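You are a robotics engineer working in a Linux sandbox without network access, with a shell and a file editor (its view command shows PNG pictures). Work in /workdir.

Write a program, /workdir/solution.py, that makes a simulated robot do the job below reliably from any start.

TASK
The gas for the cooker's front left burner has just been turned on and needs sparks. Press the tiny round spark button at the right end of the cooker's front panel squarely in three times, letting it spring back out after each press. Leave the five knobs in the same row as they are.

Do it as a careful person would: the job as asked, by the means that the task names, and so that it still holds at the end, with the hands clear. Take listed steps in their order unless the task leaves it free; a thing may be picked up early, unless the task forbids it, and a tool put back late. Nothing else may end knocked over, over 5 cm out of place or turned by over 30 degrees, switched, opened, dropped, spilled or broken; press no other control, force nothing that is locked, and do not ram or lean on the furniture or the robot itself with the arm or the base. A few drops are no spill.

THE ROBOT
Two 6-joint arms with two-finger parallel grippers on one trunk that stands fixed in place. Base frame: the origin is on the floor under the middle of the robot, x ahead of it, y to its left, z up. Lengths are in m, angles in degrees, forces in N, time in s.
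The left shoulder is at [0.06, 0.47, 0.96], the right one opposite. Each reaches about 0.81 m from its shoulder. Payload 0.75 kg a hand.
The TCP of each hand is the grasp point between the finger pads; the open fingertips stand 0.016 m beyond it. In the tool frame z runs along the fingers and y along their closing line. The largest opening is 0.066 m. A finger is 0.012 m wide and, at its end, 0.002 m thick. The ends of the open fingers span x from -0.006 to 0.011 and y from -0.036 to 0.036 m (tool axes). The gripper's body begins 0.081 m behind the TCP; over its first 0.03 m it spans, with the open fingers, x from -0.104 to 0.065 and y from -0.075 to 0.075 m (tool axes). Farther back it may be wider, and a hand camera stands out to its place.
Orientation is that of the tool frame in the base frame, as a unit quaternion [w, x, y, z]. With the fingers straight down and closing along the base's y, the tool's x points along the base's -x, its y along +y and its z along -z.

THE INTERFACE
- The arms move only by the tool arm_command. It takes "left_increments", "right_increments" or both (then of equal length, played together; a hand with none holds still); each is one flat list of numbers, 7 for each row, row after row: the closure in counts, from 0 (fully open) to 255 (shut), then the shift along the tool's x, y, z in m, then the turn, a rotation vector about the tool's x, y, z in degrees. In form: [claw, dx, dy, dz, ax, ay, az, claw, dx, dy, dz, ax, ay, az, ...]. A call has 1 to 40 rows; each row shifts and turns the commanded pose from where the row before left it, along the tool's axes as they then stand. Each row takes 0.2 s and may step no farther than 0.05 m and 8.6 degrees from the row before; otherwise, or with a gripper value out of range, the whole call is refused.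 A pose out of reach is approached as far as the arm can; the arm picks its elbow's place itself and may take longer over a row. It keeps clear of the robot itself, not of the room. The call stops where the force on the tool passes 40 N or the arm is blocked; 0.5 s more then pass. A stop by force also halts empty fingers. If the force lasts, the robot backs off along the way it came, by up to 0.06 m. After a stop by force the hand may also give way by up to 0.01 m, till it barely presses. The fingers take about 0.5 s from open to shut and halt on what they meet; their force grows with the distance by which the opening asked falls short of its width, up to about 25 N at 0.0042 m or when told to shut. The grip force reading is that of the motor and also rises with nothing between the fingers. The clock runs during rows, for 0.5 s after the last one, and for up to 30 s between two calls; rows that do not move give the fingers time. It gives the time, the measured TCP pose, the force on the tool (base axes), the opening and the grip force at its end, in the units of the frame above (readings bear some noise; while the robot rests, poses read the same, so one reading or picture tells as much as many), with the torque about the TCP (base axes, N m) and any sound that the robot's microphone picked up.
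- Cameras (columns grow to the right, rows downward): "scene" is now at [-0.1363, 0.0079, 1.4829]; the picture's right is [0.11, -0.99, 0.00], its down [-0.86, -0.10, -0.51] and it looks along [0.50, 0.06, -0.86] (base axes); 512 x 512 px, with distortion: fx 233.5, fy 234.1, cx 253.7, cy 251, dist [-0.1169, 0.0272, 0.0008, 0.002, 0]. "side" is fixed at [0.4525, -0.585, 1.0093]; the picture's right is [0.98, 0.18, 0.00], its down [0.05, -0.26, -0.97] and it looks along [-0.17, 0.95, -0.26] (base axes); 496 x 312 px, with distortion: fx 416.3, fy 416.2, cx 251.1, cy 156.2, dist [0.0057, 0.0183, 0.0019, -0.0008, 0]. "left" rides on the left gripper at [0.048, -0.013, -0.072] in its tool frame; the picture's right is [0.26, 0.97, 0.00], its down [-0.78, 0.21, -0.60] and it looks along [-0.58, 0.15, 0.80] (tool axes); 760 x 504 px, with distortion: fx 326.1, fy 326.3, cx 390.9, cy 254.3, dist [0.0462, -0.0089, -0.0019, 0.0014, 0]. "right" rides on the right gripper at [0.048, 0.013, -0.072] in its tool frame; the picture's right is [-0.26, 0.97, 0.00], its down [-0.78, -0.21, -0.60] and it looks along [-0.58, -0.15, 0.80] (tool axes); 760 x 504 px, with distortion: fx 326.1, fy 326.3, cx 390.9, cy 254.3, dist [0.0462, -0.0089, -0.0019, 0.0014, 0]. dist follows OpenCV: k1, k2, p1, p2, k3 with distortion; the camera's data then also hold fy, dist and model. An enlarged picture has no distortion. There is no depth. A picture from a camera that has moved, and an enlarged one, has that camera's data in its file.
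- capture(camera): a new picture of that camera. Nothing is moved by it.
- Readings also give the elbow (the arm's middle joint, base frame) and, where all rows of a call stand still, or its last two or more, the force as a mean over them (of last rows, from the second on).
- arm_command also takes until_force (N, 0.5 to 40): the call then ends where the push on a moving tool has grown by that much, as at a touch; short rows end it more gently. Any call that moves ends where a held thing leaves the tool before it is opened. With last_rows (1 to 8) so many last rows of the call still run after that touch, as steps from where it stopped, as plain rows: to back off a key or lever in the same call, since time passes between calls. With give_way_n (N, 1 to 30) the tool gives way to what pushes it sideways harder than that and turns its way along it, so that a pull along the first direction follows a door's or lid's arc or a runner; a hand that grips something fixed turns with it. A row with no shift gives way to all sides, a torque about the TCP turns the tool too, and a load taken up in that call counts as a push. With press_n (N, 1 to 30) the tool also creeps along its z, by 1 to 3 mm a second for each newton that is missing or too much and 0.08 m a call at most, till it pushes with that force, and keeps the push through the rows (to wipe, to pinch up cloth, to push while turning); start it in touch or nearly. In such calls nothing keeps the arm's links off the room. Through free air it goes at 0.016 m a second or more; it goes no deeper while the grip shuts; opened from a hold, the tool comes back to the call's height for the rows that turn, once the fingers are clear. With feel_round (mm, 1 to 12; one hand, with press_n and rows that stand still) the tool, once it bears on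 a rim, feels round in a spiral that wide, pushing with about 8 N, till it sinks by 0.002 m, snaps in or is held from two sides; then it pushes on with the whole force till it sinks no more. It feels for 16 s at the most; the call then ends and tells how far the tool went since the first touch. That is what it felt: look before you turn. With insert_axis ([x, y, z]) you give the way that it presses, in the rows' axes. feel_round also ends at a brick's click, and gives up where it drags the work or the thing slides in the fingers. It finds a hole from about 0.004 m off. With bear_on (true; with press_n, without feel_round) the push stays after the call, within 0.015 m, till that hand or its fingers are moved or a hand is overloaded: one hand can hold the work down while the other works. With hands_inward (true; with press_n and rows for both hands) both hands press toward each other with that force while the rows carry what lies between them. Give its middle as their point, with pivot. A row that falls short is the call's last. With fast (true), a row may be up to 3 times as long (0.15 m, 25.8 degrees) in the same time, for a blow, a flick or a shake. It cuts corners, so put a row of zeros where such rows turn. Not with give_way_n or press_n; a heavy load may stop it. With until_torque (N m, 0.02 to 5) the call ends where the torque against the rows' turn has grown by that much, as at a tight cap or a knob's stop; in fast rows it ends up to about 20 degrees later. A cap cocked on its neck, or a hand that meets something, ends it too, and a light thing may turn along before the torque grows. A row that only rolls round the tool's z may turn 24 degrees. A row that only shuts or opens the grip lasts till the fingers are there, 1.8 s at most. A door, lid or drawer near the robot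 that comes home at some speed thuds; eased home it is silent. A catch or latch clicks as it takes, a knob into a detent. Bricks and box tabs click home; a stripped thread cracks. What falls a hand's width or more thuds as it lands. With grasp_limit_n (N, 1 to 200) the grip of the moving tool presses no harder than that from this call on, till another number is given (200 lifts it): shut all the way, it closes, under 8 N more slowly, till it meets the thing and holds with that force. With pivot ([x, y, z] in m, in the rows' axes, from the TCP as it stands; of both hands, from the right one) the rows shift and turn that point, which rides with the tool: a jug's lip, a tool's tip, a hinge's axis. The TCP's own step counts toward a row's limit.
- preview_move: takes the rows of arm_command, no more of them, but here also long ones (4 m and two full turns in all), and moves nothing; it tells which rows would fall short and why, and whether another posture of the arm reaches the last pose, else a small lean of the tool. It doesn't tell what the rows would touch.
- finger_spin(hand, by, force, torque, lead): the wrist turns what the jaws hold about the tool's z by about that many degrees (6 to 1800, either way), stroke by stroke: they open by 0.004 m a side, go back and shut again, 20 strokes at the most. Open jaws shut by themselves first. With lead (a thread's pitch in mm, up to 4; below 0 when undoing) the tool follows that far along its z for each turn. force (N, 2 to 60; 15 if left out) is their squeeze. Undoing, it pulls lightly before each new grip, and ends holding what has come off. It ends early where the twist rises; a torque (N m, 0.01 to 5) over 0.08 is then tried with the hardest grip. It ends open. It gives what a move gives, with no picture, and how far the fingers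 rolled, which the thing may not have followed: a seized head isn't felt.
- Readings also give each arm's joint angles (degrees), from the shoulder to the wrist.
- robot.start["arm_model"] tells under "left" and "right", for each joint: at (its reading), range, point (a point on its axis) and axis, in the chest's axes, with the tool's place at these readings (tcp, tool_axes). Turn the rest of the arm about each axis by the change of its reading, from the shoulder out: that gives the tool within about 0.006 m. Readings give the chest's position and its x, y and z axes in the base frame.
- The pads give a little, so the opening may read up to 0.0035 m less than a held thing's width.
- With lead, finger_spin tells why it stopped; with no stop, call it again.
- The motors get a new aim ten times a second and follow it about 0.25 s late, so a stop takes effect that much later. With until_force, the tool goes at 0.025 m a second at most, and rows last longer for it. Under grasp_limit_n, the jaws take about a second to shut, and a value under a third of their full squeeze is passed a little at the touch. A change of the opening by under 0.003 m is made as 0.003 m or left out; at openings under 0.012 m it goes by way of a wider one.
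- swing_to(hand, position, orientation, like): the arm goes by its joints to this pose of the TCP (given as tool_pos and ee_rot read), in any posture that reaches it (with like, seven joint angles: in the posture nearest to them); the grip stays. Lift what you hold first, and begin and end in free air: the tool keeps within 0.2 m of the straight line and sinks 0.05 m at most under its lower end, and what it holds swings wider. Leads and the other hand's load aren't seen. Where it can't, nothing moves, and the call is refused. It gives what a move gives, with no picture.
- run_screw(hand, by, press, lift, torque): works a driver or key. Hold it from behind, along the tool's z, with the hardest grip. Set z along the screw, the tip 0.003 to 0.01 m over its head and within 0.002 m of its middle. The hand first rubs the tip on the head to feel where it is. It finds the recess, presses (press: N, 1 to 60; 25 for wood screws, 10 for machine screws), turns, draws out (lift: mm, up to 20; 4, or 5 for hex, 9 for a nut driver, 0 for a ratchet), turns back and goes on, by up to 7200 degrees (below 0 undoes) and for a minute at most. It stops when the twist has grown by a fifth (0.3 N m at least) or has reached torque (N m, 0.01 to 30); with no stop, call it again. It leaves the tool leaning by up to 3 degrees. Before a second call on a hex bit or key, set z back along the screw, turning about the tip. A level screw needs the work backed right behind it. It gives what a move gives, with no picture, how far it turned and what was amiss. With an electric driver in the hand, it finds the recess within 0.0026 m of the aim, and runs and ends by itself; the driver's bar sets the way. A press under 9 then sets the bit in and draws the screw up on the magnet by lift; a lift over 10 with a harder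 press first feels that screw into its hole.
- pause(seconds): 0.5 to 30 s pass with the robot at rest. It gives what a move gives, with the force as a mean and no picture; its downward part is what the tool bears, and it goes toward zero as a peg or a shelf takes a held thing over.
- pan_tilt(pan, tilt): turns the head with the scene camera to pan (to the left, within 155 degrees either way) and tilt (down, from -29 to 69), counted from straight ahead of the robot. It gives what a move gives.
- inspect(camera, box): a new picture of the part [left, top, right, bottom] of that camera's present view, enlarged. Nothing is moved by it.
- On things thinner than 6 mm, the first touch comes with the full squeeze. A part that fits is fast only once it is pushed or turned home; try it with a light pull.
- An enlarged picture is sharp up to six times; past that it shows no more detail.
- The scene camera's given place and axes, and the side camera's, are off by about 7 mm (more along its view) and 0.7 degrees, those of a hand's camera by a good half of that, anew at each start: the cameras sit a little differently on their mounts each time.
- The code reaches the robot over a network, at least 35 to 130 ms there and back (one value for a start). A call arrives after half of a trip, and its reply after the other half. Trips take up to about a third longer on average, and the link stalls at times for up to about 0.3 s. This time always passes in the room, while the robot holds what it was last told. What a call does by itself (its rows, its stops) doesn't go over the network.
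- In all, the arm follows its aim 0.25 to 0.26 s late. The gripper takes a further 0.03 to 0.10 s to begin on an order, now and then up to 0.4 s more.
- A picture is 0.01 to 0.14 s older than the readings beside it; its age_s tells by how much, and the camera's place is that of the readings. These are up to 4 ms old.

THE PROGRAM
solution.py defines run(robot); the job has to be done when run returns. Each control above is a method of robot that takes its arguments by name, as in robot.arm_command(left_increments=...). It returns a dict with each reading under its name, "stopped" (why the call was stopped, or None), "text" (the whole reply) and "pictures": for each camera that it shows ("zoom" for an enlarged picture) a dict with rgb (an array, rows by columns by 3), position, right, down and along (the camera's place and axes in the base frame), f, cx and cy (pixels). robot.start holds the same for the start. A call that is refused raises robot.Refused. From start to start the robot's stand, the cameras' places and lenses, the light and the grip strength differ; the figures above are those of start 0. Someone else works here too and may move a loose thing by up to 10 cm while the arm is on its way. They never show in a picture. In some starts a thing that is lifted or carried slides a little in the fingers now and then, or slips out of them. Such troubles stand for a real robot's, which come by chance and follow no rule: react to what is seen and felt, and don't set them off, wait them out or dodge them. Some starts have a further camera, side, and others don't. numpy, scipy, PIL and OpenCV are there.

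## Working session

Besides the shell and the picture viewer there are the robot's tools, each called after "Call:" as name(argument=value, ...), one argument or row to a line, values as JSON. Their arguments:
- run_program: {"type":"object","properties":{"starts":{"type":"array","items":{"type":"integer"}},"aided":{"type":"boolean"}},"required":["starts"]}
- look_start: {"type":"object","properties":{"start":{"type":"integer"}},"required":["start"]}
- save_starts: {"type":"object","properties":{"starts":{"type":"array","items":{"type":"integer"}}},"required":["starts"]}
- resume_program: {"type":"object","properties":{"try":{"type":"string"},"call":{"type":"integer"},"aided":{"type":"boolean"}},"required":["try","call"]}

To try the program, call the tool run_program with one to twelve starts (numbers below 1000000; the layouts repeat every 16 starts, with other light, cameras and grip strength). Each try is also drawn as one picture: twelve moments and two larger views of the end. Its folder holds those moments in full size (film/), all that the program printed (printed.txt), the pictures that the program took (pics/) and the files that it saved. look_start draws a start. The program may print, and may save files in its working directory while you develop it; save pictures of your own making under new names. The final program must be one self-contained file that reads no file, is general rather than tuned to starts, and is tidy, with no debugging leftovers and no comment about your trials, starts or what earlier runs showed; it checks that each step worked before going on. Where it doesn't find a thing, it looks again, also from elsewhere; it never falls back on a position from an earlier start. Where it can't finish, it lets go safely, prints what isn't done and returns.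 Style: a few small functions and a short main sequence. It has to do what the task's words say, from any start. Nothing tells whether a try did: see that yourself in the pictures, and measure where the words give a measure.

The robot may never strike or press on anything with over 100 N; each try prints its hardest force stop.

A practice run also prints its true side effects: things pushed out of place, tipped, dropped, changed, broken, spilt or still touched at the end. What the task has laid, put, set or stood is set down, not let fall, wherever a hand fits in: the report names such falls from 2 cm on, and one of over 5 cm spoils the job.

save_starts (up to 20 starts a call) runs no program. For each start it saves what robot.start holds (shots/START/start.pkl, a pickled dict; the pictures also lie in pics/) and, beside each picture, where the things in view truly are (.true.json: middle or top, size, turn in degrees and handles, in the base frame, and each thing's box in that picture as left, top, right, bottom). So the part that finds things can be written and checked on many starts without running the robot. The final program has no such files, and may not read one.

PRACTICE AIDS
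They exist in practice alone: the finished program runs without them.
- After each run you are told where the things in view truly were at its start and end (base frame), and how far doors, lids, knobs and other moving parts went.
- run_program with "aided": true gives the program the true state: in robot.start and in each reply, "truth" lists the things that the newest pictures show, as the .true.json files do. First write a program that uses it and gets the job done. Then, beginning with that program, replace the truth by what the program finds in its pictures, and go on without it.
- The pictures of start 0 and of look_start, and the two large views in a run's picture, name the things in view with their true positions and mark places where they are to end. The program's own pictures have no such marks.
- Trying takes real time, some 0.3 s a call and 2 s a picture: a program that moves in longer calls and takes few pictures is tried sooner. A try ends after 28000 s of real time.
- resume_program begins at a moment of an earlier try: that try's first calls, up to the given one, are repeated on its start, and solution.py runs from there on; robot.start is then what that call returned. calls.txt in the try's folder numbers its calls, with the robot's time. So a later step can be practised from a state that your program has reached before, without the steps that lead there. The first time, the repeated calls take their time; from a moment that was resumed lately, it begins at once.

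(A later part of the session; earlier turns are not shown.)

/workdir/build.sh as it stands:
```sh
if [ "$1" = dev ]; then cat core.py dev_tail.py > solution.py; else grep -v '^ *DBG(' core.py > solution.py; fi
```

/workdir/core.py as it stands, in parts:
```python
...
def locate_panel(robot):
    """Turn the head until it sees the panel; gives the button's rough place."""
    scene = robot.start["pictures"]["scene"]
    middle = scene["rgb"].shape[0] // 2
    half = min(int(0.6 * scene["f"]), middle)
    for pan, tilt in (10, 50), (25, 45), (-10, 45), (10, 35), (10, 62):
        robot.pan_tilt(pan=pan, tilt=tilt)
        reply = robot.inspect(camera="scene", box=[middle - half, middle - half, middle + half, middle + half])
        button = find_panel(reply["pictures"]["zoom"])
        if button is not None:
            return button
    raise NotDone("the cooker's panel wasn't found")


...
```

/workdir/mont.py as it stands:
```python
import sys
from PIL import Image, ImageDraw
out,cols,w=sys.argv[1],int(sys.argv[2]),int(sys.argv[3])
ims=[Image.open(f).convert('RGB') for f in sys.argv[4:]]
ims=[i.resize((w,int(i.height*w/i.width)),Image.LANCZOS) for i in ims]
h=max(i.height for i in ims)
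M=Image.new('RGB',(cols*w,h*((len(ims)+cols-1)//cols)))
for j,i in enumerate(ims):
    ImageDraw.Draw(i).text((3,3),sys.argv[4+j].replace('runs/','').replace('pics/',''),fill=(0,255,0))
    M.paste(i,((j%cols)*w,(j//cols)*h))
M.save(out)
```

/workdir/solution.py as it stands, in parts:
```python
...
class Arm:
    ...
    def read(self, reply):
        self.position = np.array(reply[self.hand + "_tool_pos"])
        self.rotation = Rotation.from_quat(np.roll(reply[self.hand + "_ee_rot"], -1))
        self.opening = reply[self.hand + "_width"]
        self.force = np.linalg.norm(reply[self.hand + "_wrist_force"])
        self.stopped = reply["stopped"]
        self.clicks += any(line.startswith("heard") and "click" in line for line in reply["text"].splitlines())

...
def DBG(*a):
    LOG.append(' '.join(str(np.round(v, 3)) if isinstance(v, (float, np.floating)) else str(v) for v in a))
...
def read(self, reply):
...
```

Call:
run_program(
  starts=[20,21,22,23],
  aided=true,
)

```text
start 20: the program ran to its end; ended at 19 s after 16 calls; force stops 0; side effects: none; picture: runs/012_start20/film.png
truly, at the start (base frame, m): spark button middle [0.529, 0.042, 0.715], slid to -0.0 (shut 0.0, open 0.004); right back burner knob middle [0.523, 0.197, 0.715], turned to 0.0 degrees (shut 0.0, open 160.0); oven knob middle [0.523, 0.267, 0.715], turned to 0.0 degrees (shut 0.0, open 190.0); right front burner knob middle [0.523, 0.127, 0.715], turned to 0.0 degrees (shut 0.0, open 160.0); left back burner knob middle [0.523, 0.337, 0.715], turned to 0.0 degrees (shut 0.0, open 160.0); left front burner knob middle [0.523, 0.407, 0.715], turned to 90.0 degrees (shut 0.0, open 160.0); kettle middle [0.669, 0.349, 0.94], turned 125.0 degrees; kettle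 lid middle [0.66, 0.362, 0.955], turned 0.0 degrees; pasta pot middle [0.835, 0.132, 0.908], turned 135.0 degrees; oven door middle [0.539, 0.237, 0.444], turned to 0.0 degrees (shut 0.0, open 88.0); colander middle [0.835, 0.132, 0.965], turned 0.0 degrees; printed tea towel middle [0.664, -0.45, 0.831], its own corners [[0.564, -0.608, 0.831], [0.572, -0.607, 0.833], [0.547, -0.31, 0.833], [0.547, -0.311, 0.831]], 52% lying open
truly, at the end (base frame, m): spark button middle [0.529, 0.042, 0.715], slid to -0.0 (shut 0.0, open 0.004); left front burner knob middle [0.523, 0.407, 0.715], turned to 90.0 degrees (shut 0.0, open 160.0); left back burner knob middle [0.523, 0.337, 0.715], turned to 0.0 degrees (shut 0.0, open 160.0); oven knob middle [0.523, 0.267, 0.715], turned to 0.0 degrees (shut 0.0, open 190.0); kettle lid middle [0.66, 0.362, 0.955], turned 0.0 degrees; kettle middle [0.669, 0.349, 0.94], turned 125.0 degrees; printed tea towel middle [0.664, -0.45, 0.831], its own corners [[0.564, -0.608, 0.831], [0.572, -0.607, 0.833], [0.547, -0.31, 0.833], [0.547, -0.311, 0.831]], 52% lying open; right back burner knob middle [0.523, 0.197, 0.715], turned to 0.0 degrees (shut 0.0, open 160.0)
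truly, parts that move: spark button slides from 0 (shut) to 4 (open) mm: -0 at the start, -0 to -0 on the way, -0 at the end; right back burner knob turns from 0 (shut) to 160 (open) degrees: 0 at the start, 0 to 0 on the way, 0 at the end; oven knob turns from 0 (shut) to 190 (open) degrees: 0 at the start, 0 to 0 on the way, 0 at the end; right front burner knob turns from 0 (shut) to 160 (open) degrees: 0 at the start, 0 to 0 on the way, 0 at the end; left back burner knob turns from 0 (shut) to 160 (open) degrees: 0 at the start, 0 to 0 on the way, 0 at the end; left front burner knob turns from 0 (shut) to 160 (open) degrees: 90 at the start, 90 to 90 on the way, 90 at the end; oven door turns from 0 (shut) to 88 (open) degrees: 0 at the start, 0 to 0 on the way, 0 at the end
Not done: the cooker's panel wasn't found; 0 of 3 presses were made.

start 21: the program ran to its end; ended at 18 s after 16 calls; force stops 0; side effects: none; picture: runs/012_start21/film.png
truly, at the start (base frame, m): spark button middle [0.479, -0.008, 0.715], slid to -0.0 (shut 0.0, open 0.004); oven knob middle [0.473, 0.217, 0.715], turned to 0.0 degrees (shut 0.0, open 190.0); kettle middle [0.619, 0.299, 0.94], turned 125.0 degrees; kettle lid middle [0.61, 0.312, 0.955], turned 0.0 degrees; right back burner knob middle [0.473, 0.147, 0.715], turned to 0.0 degrees (shut 0.0, open 160.0); left back burner knob middle [0.473, 0.287, 0.715], turned to 0.0 degrees (shut 0.0, open 160.0); right front burner knob middle [0.473, 0.077, 0.715], turned to 0.0 degrees (shut 0.0, open 160.0); left front burner knob middle [0.473, 0.357, 0.715], turned to 90.0 degrees (shut 0.0, open 160.0); printed tea towel middle [0.614, -0.5, 0.831], its own corners [[0.514, -0.658, 0.831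], [0.522, -0.657, 0.833], [0.497, -0.36, 0.833], [0.497, -0.361, 0.831]], 52% lying open; pasta pot middle [0.785, 0.082, 0.908], turned 135.0 degrees; colander middle [0.785, 0.082, 0.965], turned 0.0 degrees
truly, at the end (base frame, m): spark button middle [0.479, -0.008, 0.715], slid to -0.0 (shut 0.0, open 0.004); left front burner knob middle [0.473, 0.357, 0.715], turned to 90.0 degrees (shut 0.0, open 160.0); left back burner knob middle [0.473, 0.287, 0.715], turned to 0.0 degrees (shut 0.0, open 160.0); kettle lid middle [0.61, 0.312, 0.955], turned 0.0 degrees; kettle middle [0.619, 0.299, 0.94], turned 125.0 degrees; printed tea towel middle [0.614, -0.5, 0.831], its own corners [[0.514, -0.658, 0.831], [0.522, -0.657, 0.833], [0.497, -0.36, 0.833], [0.497, -0.361, 0.831]], 52% lying open; oven knob middle [0.473, 0.217, 0.715], turned to 0.0 degrees (shut 0.0, open 190.0); right back burner knob middle [0.473, 0.147, 0.715], turned to 0.0 degrees (shut 0.0, open 160.0)
truly, parts that move: spark button slides from 0 (shut) to 4 (open) mm: -0 at the start, -0 to -0 on the way, -0 at the end; oven knob turns from 0 (shut) to 190 (open) degrees: 0 at the start, 0 to 0 on the way, 0 at the end; right back burner knob turns from 0 (shut) to 160 (open) degrees: 0 at the start, 0 to 0 on the way, 0 at the end; left back burner knob turns from 0 (shut) to 160 (open) degrees: 0 at the start, 0 to 0 on the way, 0 at the end; right front burner knob turns from 0 (shut) to 160 (open) degrees: 0 at the start, 0 to 0 on the way, 0 at the end; left front burner knob turns from 0 (shut) to 160 (open) degrees: 90 at the start, 90 to 90 on the way, 90 at the end
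Not done: the cooker's panel wasn't found; 0 of 3 presses were made.

start 22: the program ran to its end; ended at 17 s after 16 calls; force stops 0; side effects: none; picture: runs/012_start22/film.png
truly, at the start (base frame, m): spark button middle [0.479, 0.042, 0.715], slid to -0.0 (shut 0.0, open 0.004); right back burner knob middle [0.473, 0.197, 0.715], turned to 0.0 degrees (shut 0.0, open 160.0); oven knob middle [0.473, 0.267, 0.715], turned to 0.0 degrees (shut 0.0, open 190.0); right front burner knob middle [0.473, 0.127, 0.715], turned to 0.0 degrees (shut 0.0, open 160.0); left back burner knob middle [0.473, 0.337, 0.715], turned to 0.0 degrees (shut 0.0, open 160.0); kettle middle [0.619, 0.349, 0.94], turned 125.0 degrees; left front burner knob middle [0.473, 0.407, 0.715], turned to 90.0 degrees (shut 0.0, open 160.0); printed tea towel middle [0.614, -0.45, 0.831], its own corners [[0.514, -0.608, 0.831], [0.522, -0.607, 0.833], [0.497, -0.31, 0.833], [0.497, -0.311, 0.831]], 52% lying open; pasta pot middle [0.785, 0.132, 0.908], turned 135.0 degrees; colander middle [0.785, 0.132, 0.965], turned 0.0 degrees
truly, at the end (base frame, m): spark button middle [0.479, 0.042, 0.715], slid to -0.0 (shut 0.0, open 0.004); left front burner knob middle [0.473, 0.407, 0.715], turned to 90.0 degrees (shut 0.0, open 160.0); left back burner knob middle [0.473, 0.337, 0.715], turned to 0.0 degrees (shut 0.0, open 160.0); kettle lid middle [0.61, 0.362, 0.955], turned 0.0 degrees; kettle middle [0.619, 0.349, 0.94], turned 125.0 degrees; oven knob middle [0.473, 0.267, 0.715], turned to 0.0 degrees (shut 0.0, open 190.0); printed tea towel middle [0.614, -0.45, 0.831], its own corners [[0.514, -0.608, 0.831], [0.522, -0.607, 0.833], [0.497,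 -0.31, 0.833], [0.497, -0.311, 0.831]], 52% lying open; right back burner knob middle [0.473, 0.197, 0.715], turned to 0.0 degrees (shut 0.0, open 160.0); right front burner knob middle [0.473, 0.127, 0.715], turned to 0.0 degrees (shut 0.0, open 160.0)
truly, parts that move: spark button slides from 0 (shut) to 4 (open) mm: -0 at the start, -0 to -0 on the way, -0 at the end; right back burner knob turns from 0 (shut) to 160 (open) degrees: 0 at the start, 0 to 0 on the way, 0 at the end; oven knob turns from 0 (shut) to 190 (open) degrees: 0 at the start, 0 to 0 on the way, 0 at the end; right front burner knob turns from 0 (shut) to 160 (open) degrees: 0 at the start, 0 to 0 on the way, 0 at the end; left back burner knob turns from 0 (shut) to 160 (open) degrees: 0 at the start, 0 to 0 on the way, 0 at the end; left front burner knob turns from 0 (shut) to 160 (open) degrees: 90 at the start, 90 to 90 on the way, 90 at the end
Not done: the cooker's panel wasn't found; 0 of 3 presses were made.

start 23: the program ran to its end; ended at 20 s after 16 calls; force stops 0; side effects: none; picture: runs/012_start23/film.png
truly, at the start (base frame, m): spark button middle [0.529, -0.058, 0.715], slid to -0.0 (shut 0.0, open 0.004); right back burner knob middle [0.523, 0.097, 0.715], turned to 0.0 degrees (shut 0.0, open 160.0); oven knob middle [0.523, 0.167, 0.715], turned to 0.0 degrees (shut 0.0, open 190.0); right front burner knob middle [0.523, 0.027, 0.715], turned to 0.0 degrees (shut 0.0, open 160.0); left back burner knob middle [0.523, 0.237, 0.715], turned to 0.0 degrees (shut 0.0, open 160.0); kettle lid middle [0.66, 0.262, 0.955], turned 0.0 degrees; kettle middle [0.669, 0.249, 0.94], turned 125.0 degrees; left front burner knob middle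 [0.523, 0.307, 0.715], turned to 90.0 degrees (shut 0.0, open 160.0); printed tea towel middle [0.664, -0.55, 0.831], its own corners [[0.564, -0.708, 0.831], [0.572, -0.707, 0.833], [0.547, -0.41, 0.833], [0.547, -0.411, 0.831]], 52% lying open; pasta pot middle [0.835, 0.032, 0.908], turned 135.0 degrees; colander middle [0.835, 0.032, 0.965], turned 0.0 degrees
truly, at the end (base frame, m): spark button middle [0.529, -0.058, 0.715], slid to -0.0 (shut 0.0, open 0.004); left front burner knob middle [0.523, 0.307, 0.715], turned to 90.0 degrees (shut 0.0, open 160.0); left back burner knob middle [0.523, 0.237, 0.715], turned to 0.0 degrees (shut 0.0, open 160.0); kettle lid middle [0.66, 0.262, 0.955], turned 0.0 degrees; printed tea towel middle [0.664, -0.55, 0.831], its own corners [[0.564, -0.708, 0.831], [0.572, -0.707, 0.833], [0.547, -0.41, 0.833], [0.547, -0.411, 0.831]], 52% lying open; kettle middle [0.669, 0.249, 0.94], turned 125.0 degrees; oven knob middle [0.523, 0.167, 0.715], turned to 0.0 degrees (shut 0.0, open 190.0)
truly, parts that move: spark button slides from 0 (shut) to 4 (open) mm: -0 at the start, -0 to -0 on the way, -0 at the end; right back burner knob turns from 0 (shut) to 160 (open) degrees: 0 at the start, 0 to 0 on the way, 0 at the end; oven knob turns from 0 (shut) to 190 (open) degrees: 0 at the start, 0 to 0 on the way, 0 at the end; right front burner knob turns from 0 (shut) to 160 (open) degrees: 0 at the start, 0 to 0 on the way, 0 at the end; left back burner knob turns from 0 (shut) to 160 (open) degrees: 0 at the start, 0 to 0 on the way, 0 at the end; left front burner knob turns from 0 (shut) to 160 (open) degrees: 90 at the start, 90 to 90 on the way, 90 at the end
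Not done: the cooker's panel wasn't found; 0 of 3 presses were made.
```

```bash
cd /workdir && grep -h 'panel' runs/012_start2*/log.txt; ls runs/012_start20/pics; python mont.py /tmp/m.png 5 300 $(ls runs/012_start20/pics/*zoom*.png) $(ls runs/012_start21/pics/*zoom*.png)
```

```text
panel [0.516 0.05  0.708] 0.888 0.0
CALL find_panel 1 found dropped [0.516 0.05  0.708]
panel [0.512 0.052 0.71 ] 0.899 0.0
CALL find_panel 2 found dropped [0.512 0.052 0.71 ]
panel [0.516 0.051 0.714] 0.797 0.0
CALL find_panel 3 found dropped [0.516 0.051 0.714]
panel [ 0.344 -0.473  1.327] 0.224 0.0
CALL find_panel 4 NONE dropped None
panel [ 0.332 -0.084  0.545] 0.516 0.0
CALL find_panel 5 NONE  None
panel [ 0.468 -0.012  0.717] 0.892 0.0
CALL find_panel 1 found dropped [ 0.468 -0.012  0.717]
panel [ 0.468 -0.014  0.718] 0.897 0.0
CALL find_panel 2 found dropped [ 0.468 -0.014  0.718]
panel [ 0.464 -0.013  0.722] 0.899 0.0
CALL find_panel 3 found dropped [ 0.464 -0.013  0.722]
panel [ 0.528 -0.093  0.965] 0.089 0.0
CALL find_panel 4 NONE dropped None
panel [ 0.332 -0.107  0.512] 0.396 0.0
CALL find_panel 5 NONE  None
panel [0.468 0.048 0.707] 0.898 0.0
CALL find_panel 1 found dropped [0.468 0.048 0.707]
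panel [0.468 0.047 0.709] 0.894 0.0
CALL find_panel 2 found dropped [0.468 0.047 0.709]
panel [0.468 0.047 0.709] 0.78 0.0
CALL find_panel 3 found dropped [0.468 0.047 0.709]
panel [ 0.336 -0.475  1.312] 0.198 0.0
CALL find_panel 4 NONE dropped None
panel [ 0.352 -0.092  0.457] 0.259 0.0
CALL find_panel 5 NONE  None
panel [ 0.536 -0.052  0.721] 0.856 0.0
CALL find_panel 1 found dropped [ 0.536 -0.052  0.721]
panel [ 0.536 -0.047  0.717] 0.864 0.0
CALL find_panel 2 found dropped [ 0.536 -0.047  0.717]
panel [ 0.536 -0.056  0.726] 0.865 0.0
CALL find_panel 3 found dropped [ 0.536 -0.056  0.726]
panel [ 0.344 -0.501  1.335] 0.257 0.0
CALL find_panel 4 NONE dropped None
panel [ 0.372 -0.14   0.522] 0.614 0.0
CALL find_panel 5 NONE  None
000_left.json
000_left.png
000_right.json
000_right.png
000_scene.json
000_scene.png
000_side.json
000_side.png
007_zoom.json
007_zoom.png
009_zoom.json
009_zoom.png
012_zoom.json
012_zoom.png
014_zoom.json
014_zoom.png
016_zoom.json
016_zoom.png
```

View /tmp/m.png

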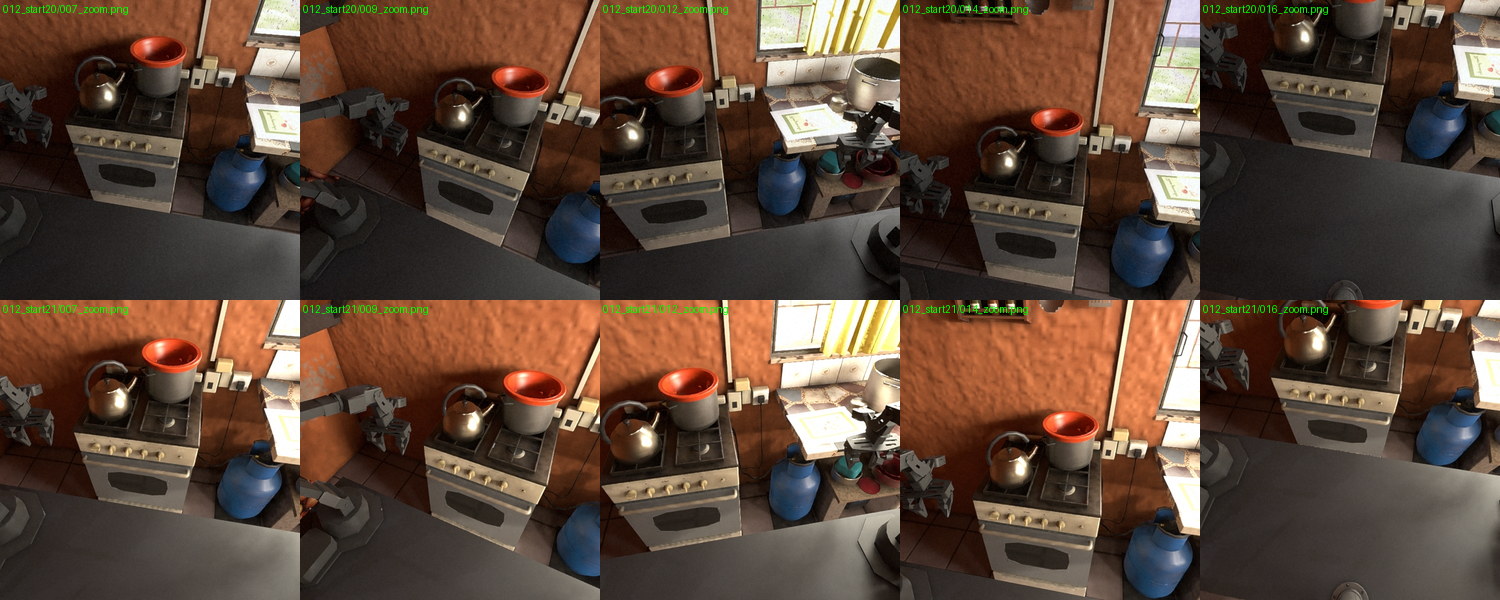

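```bash
cd /workdir && sed -i 's/for pan, tilt in (10, 50), (25, 45), (-10, 45), (10, 35), (10, 62):/for pan, tilt in (10, 50), (25, 45), (-10, 45), (15, 42), (0, 54):/' core.py && grep -n 'for pan, tilt' core.py && cat > inject.py <<'E'

# ---- fault injection
def failing(fn, calls):
    n = [0]
    def wrapped(*a, **k):
        n[0] += 1
        out = fn(*a, **k)
        DBG('CALL', fn.__name__, n[0], 'found' if out is not None else 'NONE', 'dropped' if n[0] in calls else '', out)
        return None if n[0] in calls else out
    return wrapped
find_panel = failing(find_panel, {1, 2, 3, 4})
find_fingertip = failing(find_fingertip, {1, 2, 3})
find_button = failing(find_button, {1, 2, 3, 10, 11, 12, 15})
E
sh build.sh dev && cat inject.py >> solution.py
```

```text
267:    for pan, tilt in (10, 50), (25, 45), (-10, 45), (15, 42), (0, 54):
```

Call:
run_program(
  starts=[20,21,22,23],
  aided=true,
)

```text
start 20: the program ran to its end; ended at 90 s after 109 calls; force stops 0; side effects: none; picture: runs/013_start20/film.png
truly, at the start (base frame, m): spark button middle [0.529, 0.042, 0.715], slid to -0.0 (shut 0.0, open 0.004); right back burner knob middle [0.523, 0.197, 0.715], turned to 0.0 degrees (shut 0.0, open 160.0); oven knob middle [0.523, 0.267, 0.715], turned to 0.0 degrees (shut 0.0, open 190.0); right front burner knob middle [0.523, 0.127, 0.715], turned to 0.0 degrees (shut 0.0, open 160.0); left back burner knob middle [0.523, 0.337, 0.715], turned to 0.0 degrees (shut 0.0, open 160.0); left front burner knob middle [0.523, 0.407, 0.715], turned to 90.0 degrees (shut 0.0, open 160.0); kettle middle [0.669, 0.349, 0.94], turned 125.0 degrees; kettle lid middle [0.66, 0.362, 0.955], turned 0.0 degrees; pasta pot middle [0.835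, 0.132, 0.908], turned 135.0 degrees; oven door middle [0.539, 0.237, 0.444], turned to 0.0 degrees (shut 0.0, open 88.0); colander middle [0.835, 0.132, 0.965], turned 0.0 degrees; printed tea towel middle [0.664, -0.45, 0.831], its own corners [[0.564, -0.608, 0.831], [0.572, -0.607, 0.833], [0.547, -0.31, 0.833], [0.547, -0.311, 0.831]], 52% lying open
truly, at the end (base frame, m): spark button middle [0.529, 0.042, 0.715], slid to -0.0 (shut 0.0, open 0.004); left front burner knob middle [0.523, 0.407, 0.715], turned to 90.0 degrees (shut 0.0, open 160.0); left back burner knob middle [0.523, 0.337, 0.715], turned to 0.0 degrees (shut 0.0, open 160.0); kettle lid middle [0.66, 0.362, 0.955], turned 0.0 degrees; oven knob middle [0.523, 0.267, 0.715], turned to 0.0 degrees (shut 0.0, open 190.0); kettle middle [0.669, 0.349, 0.94], turned 125.0 degrees; printed tea towel middle [0.664, -0.45, 0.831], its own corners [[0.564, -0.608, 0.831], [0.572, -0.607, 0.833], [0.547, -0.31, 0.833], [0.547, -0.311, 0.831]], 52% lying open; right back burner knob middle [0.523, 0.197, 0.715], turned to 0.0 degrees (shut 0.0, open 160.0)
truly, parts that move: spark button slides from 0 (shut) to 4 (open) mm: -0 at the start, -0 to 4 on the way, -0 at the end; right back burner knob turns from 0 (shut) to 160 (open) degrees: 0 at the start, 0 to 0 on the way, 0 at the end; oven knob turns from 0 (shut) to 190 (open) degrees: 0 at the start, 0 to 0 on the way, 0 at the end; right front burner knob turns from 0 (shut) to 160 (open) degrees: 0 at the start, 0 to 0 on the way, 0 at the end; left back burner knob turns from 0 (shut) to 160 (open) degrees: 0 at the start, 0 to 0 on the way, 0 at the end; left front burner knob turns from 0 (shut) to 160 (open) degrees: 90 at the start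, 90 to 90 on the way, 90 at the end; oven door turns from 0 (shut) to 88 (open) degrees: 0 at the start, 0 to 0 on the way, 0 at the end
Pressed the spark button 3 times.

start 21: the program ran to its end; ended at 88 s after 112 calls; force stops 0; side effects: none; picture: runs/013_start21/film.png
truly, at the start (base frame, m): spark button middle [0.479, -0.008, 0.715], slid to -0.0 (shut 0.0, open 0.004); oven knob middle [0.473, 0.217, 0.715], turned to 0.0 degrees (shut 0.0, open 190.0); kettle middle [0.619, 0.299, 0.94], turned 125.0 degrees; kettle lid middle [0.61, 0.312, 0.955], turned 0.0 degrees; right back burner knob middle [0.473, 0.147, 0.715], turned to 0.0 degrees (shut 0.0, open 160.0); left back burner knob middle [0.473, 0.287, 0.715], turned to 0.0 degrees (shut 0.0, open 160.0); right front burner knob middle [0.473, 0.077, 0.715], turned to 0.0 degrees (shut 0.0, open 160.0); left front burner knob middle [0.473, 0.357, 0.715], turned to 90.0 degrees (shut 0.0, open 160.0); printed tea towel middle [0.614, -0.5, 0.831], its own corners [[0.514, -0.658, 0.831], [0.522, -0.657, 0.833], [0.497, -0.36, 0.833], [0.497, -0.361, 0.831]], 52% lying open; pasta pot middle [0.785, 0.082, 0.908], turned 135.0 degrees; colander middle [0.785, 0.082, 0.965], turned 0.0 degrees
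truly, at the end (base frame, m): spark button middle [0.479, -0.008, 0.715], slid to -0.0 (shut 0.0, open 0.004); left front burner knob middle [0.473, 0.357, 0.715], turned to 90.0 degrees (shut 0.0, open 160.0); left back burner knob middle [0.473, 0.287, 0.715], turned to 0.0 degrees (shut 0.0, open 160.0); kettle lid middle [0.61, 0.312, 0.955], turned 0.0 degrees; printed tea towel middle [0.614, -0.5, 0.831], its own corners [[0.514, -0.658, 0.831], [0.522, -0.657, 0.833], [0.497, -0.36, 0.833], [0.497, -0.361, 0.831]], 52% lying open; kettle middle [0.619, 0.299, 0.94], turned 125.0 degrees; oven knob middle [0.473, 0.217, 0.715], turned to 0.0 degrees (shut 0.0, open 190.0); right back burner knob middle [0.473, 0.147, 0.715], turned to 0.0 degrees (shut 0.0, open 160.0)
truly, parts that move: spark button slides from 0 (shut) to 4 (open) mm: -0 at the start, -0 to 4 on the way, -0 at the end; oven knob turns from 0 (shut) to 190 (open) degrees: 0 at the start, 0 to 0 on the way, 0 at the end; right back burner knob turns from 0 (shut) to 160 (open) degrees: 0 at the start, 0 to 0 on the way, 0 at the end; left back burner knob turns from 0 (shut) to 160 (open) degrees: 0 at the start, 0 to 0 on the way, 0 at the end; right front burner knob turns from 0 (shut) to 160 (open) degrees: 0 at the start, 0 to 0 on the way, 0 at the end; left front burner knob turns from 0 (shut) to 160 (open) degrees: 90 at the start, 90 to 90 on the way, 90 at the end; oven door turns from 0 (shut) to 88 (open) degrees: 0 at the start, 0 to 0 on the way, 0 at the end
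Pressed the spark button 3 times.

start 22: the program ran to its end; ended at 91 s after 115 calls; force stops 0; side effects: none; picture: runs/013_start22/film.png
truly, at the start (base frame, m): spark button middle [0.479, 0.042, 0.715], slid to -0.0 (shut 0.0, open 0.004); right back burner knob middle [0.473, 0.197, 0.715], turned to 0.0 degrees (shut 0.0, open 160.0); oven knob middle [0.473, 0.267, 0.715], turned to 0.0 degrees (shut 0.0, open 190.0); right front burner knob middle [0.473, 0.127, 0.715], turned to 0.0 degrees (shut 0.0, open 160.0); left back burner knob middle [0.473, 0.337, 0.715], turned to 0.0 degrees (shut 0.0, open 160.0); kettle middle [0.619, 0.349, 0.94], turned 125.0 degrees; left front burner knob middle [0.473, 0.407, 0.715], turned to 90.0 degrees (shut 0.0, open 160.0); printed tea towel middle [0.614, -0.45, 0.831], its own corners [[0.514, -0.608, 0.831], [0.522, -0.607, 0.833], [0.497, -0.31, 0.833], [0.497, -0.311, 0.831]], 52% lying open; pasta pot middle [0.785, 0.132, 0.908], turned 135.0 degrees; colander middle [0.785, 0.132, 0.965], turned 0.0 degrees
truly, at the end (base frame, m): spark button middle [0.479, 0.042, 0.715], slid to -0.0 (shut 0.0, open 0.004); left front burner knob middle [0.473, 0.407, 0.715], turned to 90.0 degrees (shut 0.0, open 160.0); kettle lid middle [0.61, 0.362, 0.955], turned 0.0 degrees; left back burner knob middle [0.473, 0.337, 0.715], turned to 0.0 degrees (shut 0.0, open 160.0); kettle middle [0.619, 0.349, 0.94], turned 125.0 degrees; oven knob middle [0.473, 0.267, 0.715], turned to 0.0 degrees (shut 0.0, open 190.0); printed tea towel middle [0.614, -0.45, 0.831], its own corners [[0.514, -0.608, 0.831], [0.522, -0.607, 0.833], [0.497, -0.31, 0.833], [0.497, -0.311, 0.831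]], 52% lying open; right back burner knob middle [0.473, 0.197, 0.715], turned to 0.0 degrees (shut 0.0, open 160.0); right front burner knob middle [0.473, 0.127, 0.715], turned to 0.0 degrees (shut 0.0, open 160.0)
truly, parts that move: spark button slides from 0 (shut) to 4 (open) mm: -0 at the start, -0 to 4 on the way, -0 at the end; right back burner knob turns from 0 (shut) to 160 (open) degrees: 0 at the start, 0 to 0 on the way, 0 at the end; oven knob turns from 0 (shut) to 190 (open) degrees: 0 at the start, 0 to 0 on the way, 0 at the end; right front burner knob turns from 0 (shut) to 160 (open) degrees: 0 at the start, 0 to 0 on the way, 0 at the end; left back burner knob turns from 0 (shut) to 160 (open) degrees: 0 at the start, 0 to 0 on the way, 0 at the end; left front burner knob turns from 0 (shut) to 160 (open) degrees: 90 at the start, 90 to 90 on the way, 90 at the end; oven door turns from 0 (shut) to 88 (open) degrees: 0 at the start, 0 to 0 on the way, 0 at the end
Pressed the spark button 3 times.

start 23: the program ran to its end; ended at 96 s after 111 calls; force stops 0; side effects: none; picture: runs/013_start23/film.png
truly, at the start (base frame, m): spark button middle [0.529, -0.058, 0.715], slid to -0.0 (shut 0.0, open 0.004); right back burner knob middle [0.523, 0.097, 0.715], turned to 0.0 degrees (shut 0.0, open 160.0); oven knob middle [0.523, 0.167, 0.715], turned to 0.0 degrees (shut 0.0, open 190.0); right front burner knob middle [0.523, 0.027, 0.715], turned to 0.0 degrees (shut 0.0, open 160.0); left back burner knob middle [0.523, 0.237, 0.715], turned to 0.0 degrees (shut 0.0, open 160.0); kettle lid middle [0.66, 0.262, 0.955], turned 0.0 degrees; kettle middle [0.669, 0.249, 0.94], turned 125.0 degrees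; left front burner knob middle [0.523, 0.307, 0.715], turned to 90.0 degrees (shut 0.0, open 160.0); printed tea towel middle [0.664, -0.55, 0.831], its own corners [[0.564, -0.708, 0.831], [0.572, -0.707, 0.833], [0.547, -0.41, 0.833], [0.547, -0.411, 0.831]], 52% lying open; pasta pot middle [0.835, 0.032, 0.908], turned 135.0 degrees; colander middle [0.835, 0.032, 0.965], turned 0.0 degrees
truly, at the end (base frame, m): spark button middle [0.529, -0.058, 0.715], slid to -0.0 (shut 0.0, open 0.004); left front burner knob middle [0.523, 0.307, 0.715], turned to 90.0 degrees (shut 0.0, open 160.0); left back burner knob middle [0.523, 0.237, 0.715], turned to 0.0 degrees (shut 0.0, open 160.0); kettle lid middle [0.66, 0.262, 0.955], turned 0.0 degrees; printed tea towel middle [0.664, -0.55, 0.831], its own corners [[0.564, -0.708, 0.831], [0.572, -0.707, 0.833], [0.547, -0.41, 0.833], [0.547, -0.411, 0.831]], 52% lying open; kettle middle [0.669, 0.249, 0.94], turned 125.0 degrees; oven knob middle [0.523, 0.167, 0.715], turned to 0.0 degrees (shut 0.0, open 190.0)
truly, parts that move: spark button slides from 0 (shut) to 4 (open) mm: -0 at the start, -0 to 4 on the way, -0 at the end; right back burner knob turns from 0 (shut) to 160 (open) degrees: 0 at the start, 0 to 0 on the way, 0 at the end; oven knob turns from 0 (shut) to 190 (open) degrees: 0 at the start, 0 to 0 on the way, 0 at the end; right front burner knob turns from 0 (shut) to 160 (open) degrees: 0 at the start, 0 to 0 on the way, 0 at the end; left back burner knob turns from 0 (shut) to 160 (open) degrees: 0 at the start, 0 to 0 on the way, 0 at the end; left front burner knob turns from 0 (shut) to 160 (open) degrees: 90 at the start, 90 to 90 on the way, 90 at the end; oven door turns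 from 0 (shut) to 88 (open) degrees: 0 at the start, 0 to 0 on the way, 0 at the end
Pressed the spark button 3 times.
```

```bash
cd /workdir && python stats.py '013_*'; grep -h 'NONE' runs/013_start2*/log.txt; grep -h '^panel' runs/013_start2*/log.txt; sh build.sh; python -m pyflakes solution.py 2>&1 | head; grep -n 'DBG\|open(\|truth' solution.py; wc -l solution.py; python -c "import ast;ast.parse(open('/workdir/solution.py').read())"; awk 'length>120' solution.py
```

```text
20   | x+0.5 lat0.7 F18/31 now4.0 | x+0.2 lat0.6 F20/27 now4.0 | x-1.0 lat2.2 F5/20 now4.0 | t15 q68.7 wx0.257 disc0.92 rim0.45 pan 0.888/0.0 0.898/0.0 0.802/0.0 0.904/0.0 0.898/0.0 tips 4 lined 5 
21   | x-0.4 lat0.9 F21/24 now4.0 | x+0.7 lat0.7 F22/30 now4.0 | x+1.0 lat1.3 F23/35 now4.0 | t15 q69.6 wx0.249 disc0.90 rim0.55 pan 0.894/0.0 0.905/0.0 0.899/0.0 0.871/0.0 0.893/0.0 tips 4 lined 5 
22   | x-0.3 lat1.6 F19/26 now4.0 | x+1.2 lat1.4 F19/27 now4.0 | x+0.8 lat1.9 F16/25 now4.0 | t14 q68.6 wx0.232 disc0.87 rim0.57 pan 0.895/0.0 0.892/0.0 0.788/0.0 0.719/0.0 0.912/0.0 tips 4 lined 5 
23   | x-0.6 lat1.0 F23/32 now4.0 | x-1.0 lat0.9 F23/32 now4.0 | x-1.5 lat1.3 F18/29 now4.0 | t18 q67.6 wx0.256 disc0.67 rim0.63 pan 0.856/0.0 0.859/0.0 0.867/0.0 0.858/0.0 0.858/0.0 tips 4 lined 5 
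CALL find_button 2 NONE dropped None
panel [0.516 0.05  0.708] 0.888 0.0
panel [0.512 0.051 0.709] 0.898 0.0
panel [0.516 0.051 0.713] 0.802 0.0
panel [0.516 0.052 0.707] 0.904 0.0
panel [0.52  0.052 0.704] 0.898 0.0
panel [ 0.468 -0.011  0.718] 0.894 0.0
panel [ 0.468 -0.014  0.721] 0.905 0.0
panel [ 0.464 -0.015  0.721] 0.899 0.0
panel [ 0.456 -0.021  0.734] 0.871 0.0
panel [ 0.464 -0.015  0.722] 0.893 0.0
panel [0.464 0.048 0.714] 0.895 0.0
panel [0.472 0.049 0.703] 0.892 0.0
panel [0.472 0.048 0.704] 0.788 0.0
panel [0.436 0.03  0.756] 0.719 0.0
panel [0.464 0.049 0.713] 0.912 0.0
panel [ 0.536 -0.052  0.721] 0.856 0.0
panel [ 0.536 -0.046  0.716] 0.859 0.0
panel [ 0.536 -0.056  0.726] 0.867 0.0
panel [ 0.532 -0.048  0.727] 0.858 0.0
panel [ 0.54  -0.051  0.718] 0.858 0.0
python3.13: No module named pyflakes
378 solution.py
```

```bash
cd /workdir && sed -i 's/(15, 42), (0, 54):/(15, 45), (0, 54):/' core.py && sh build.sh && grep -c DBG solution.py; grep -n 'for pan' solution.py; python -c "import solution; print('ok')"; md5sum solution.py
```

```text
0
262:    for pan, tilt in (10, 50), (25, 45), (-10, 45), (15, 45), (0, 54):
ok
fc92239d43e212d0390c571a4d9f2297  solution.py
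```

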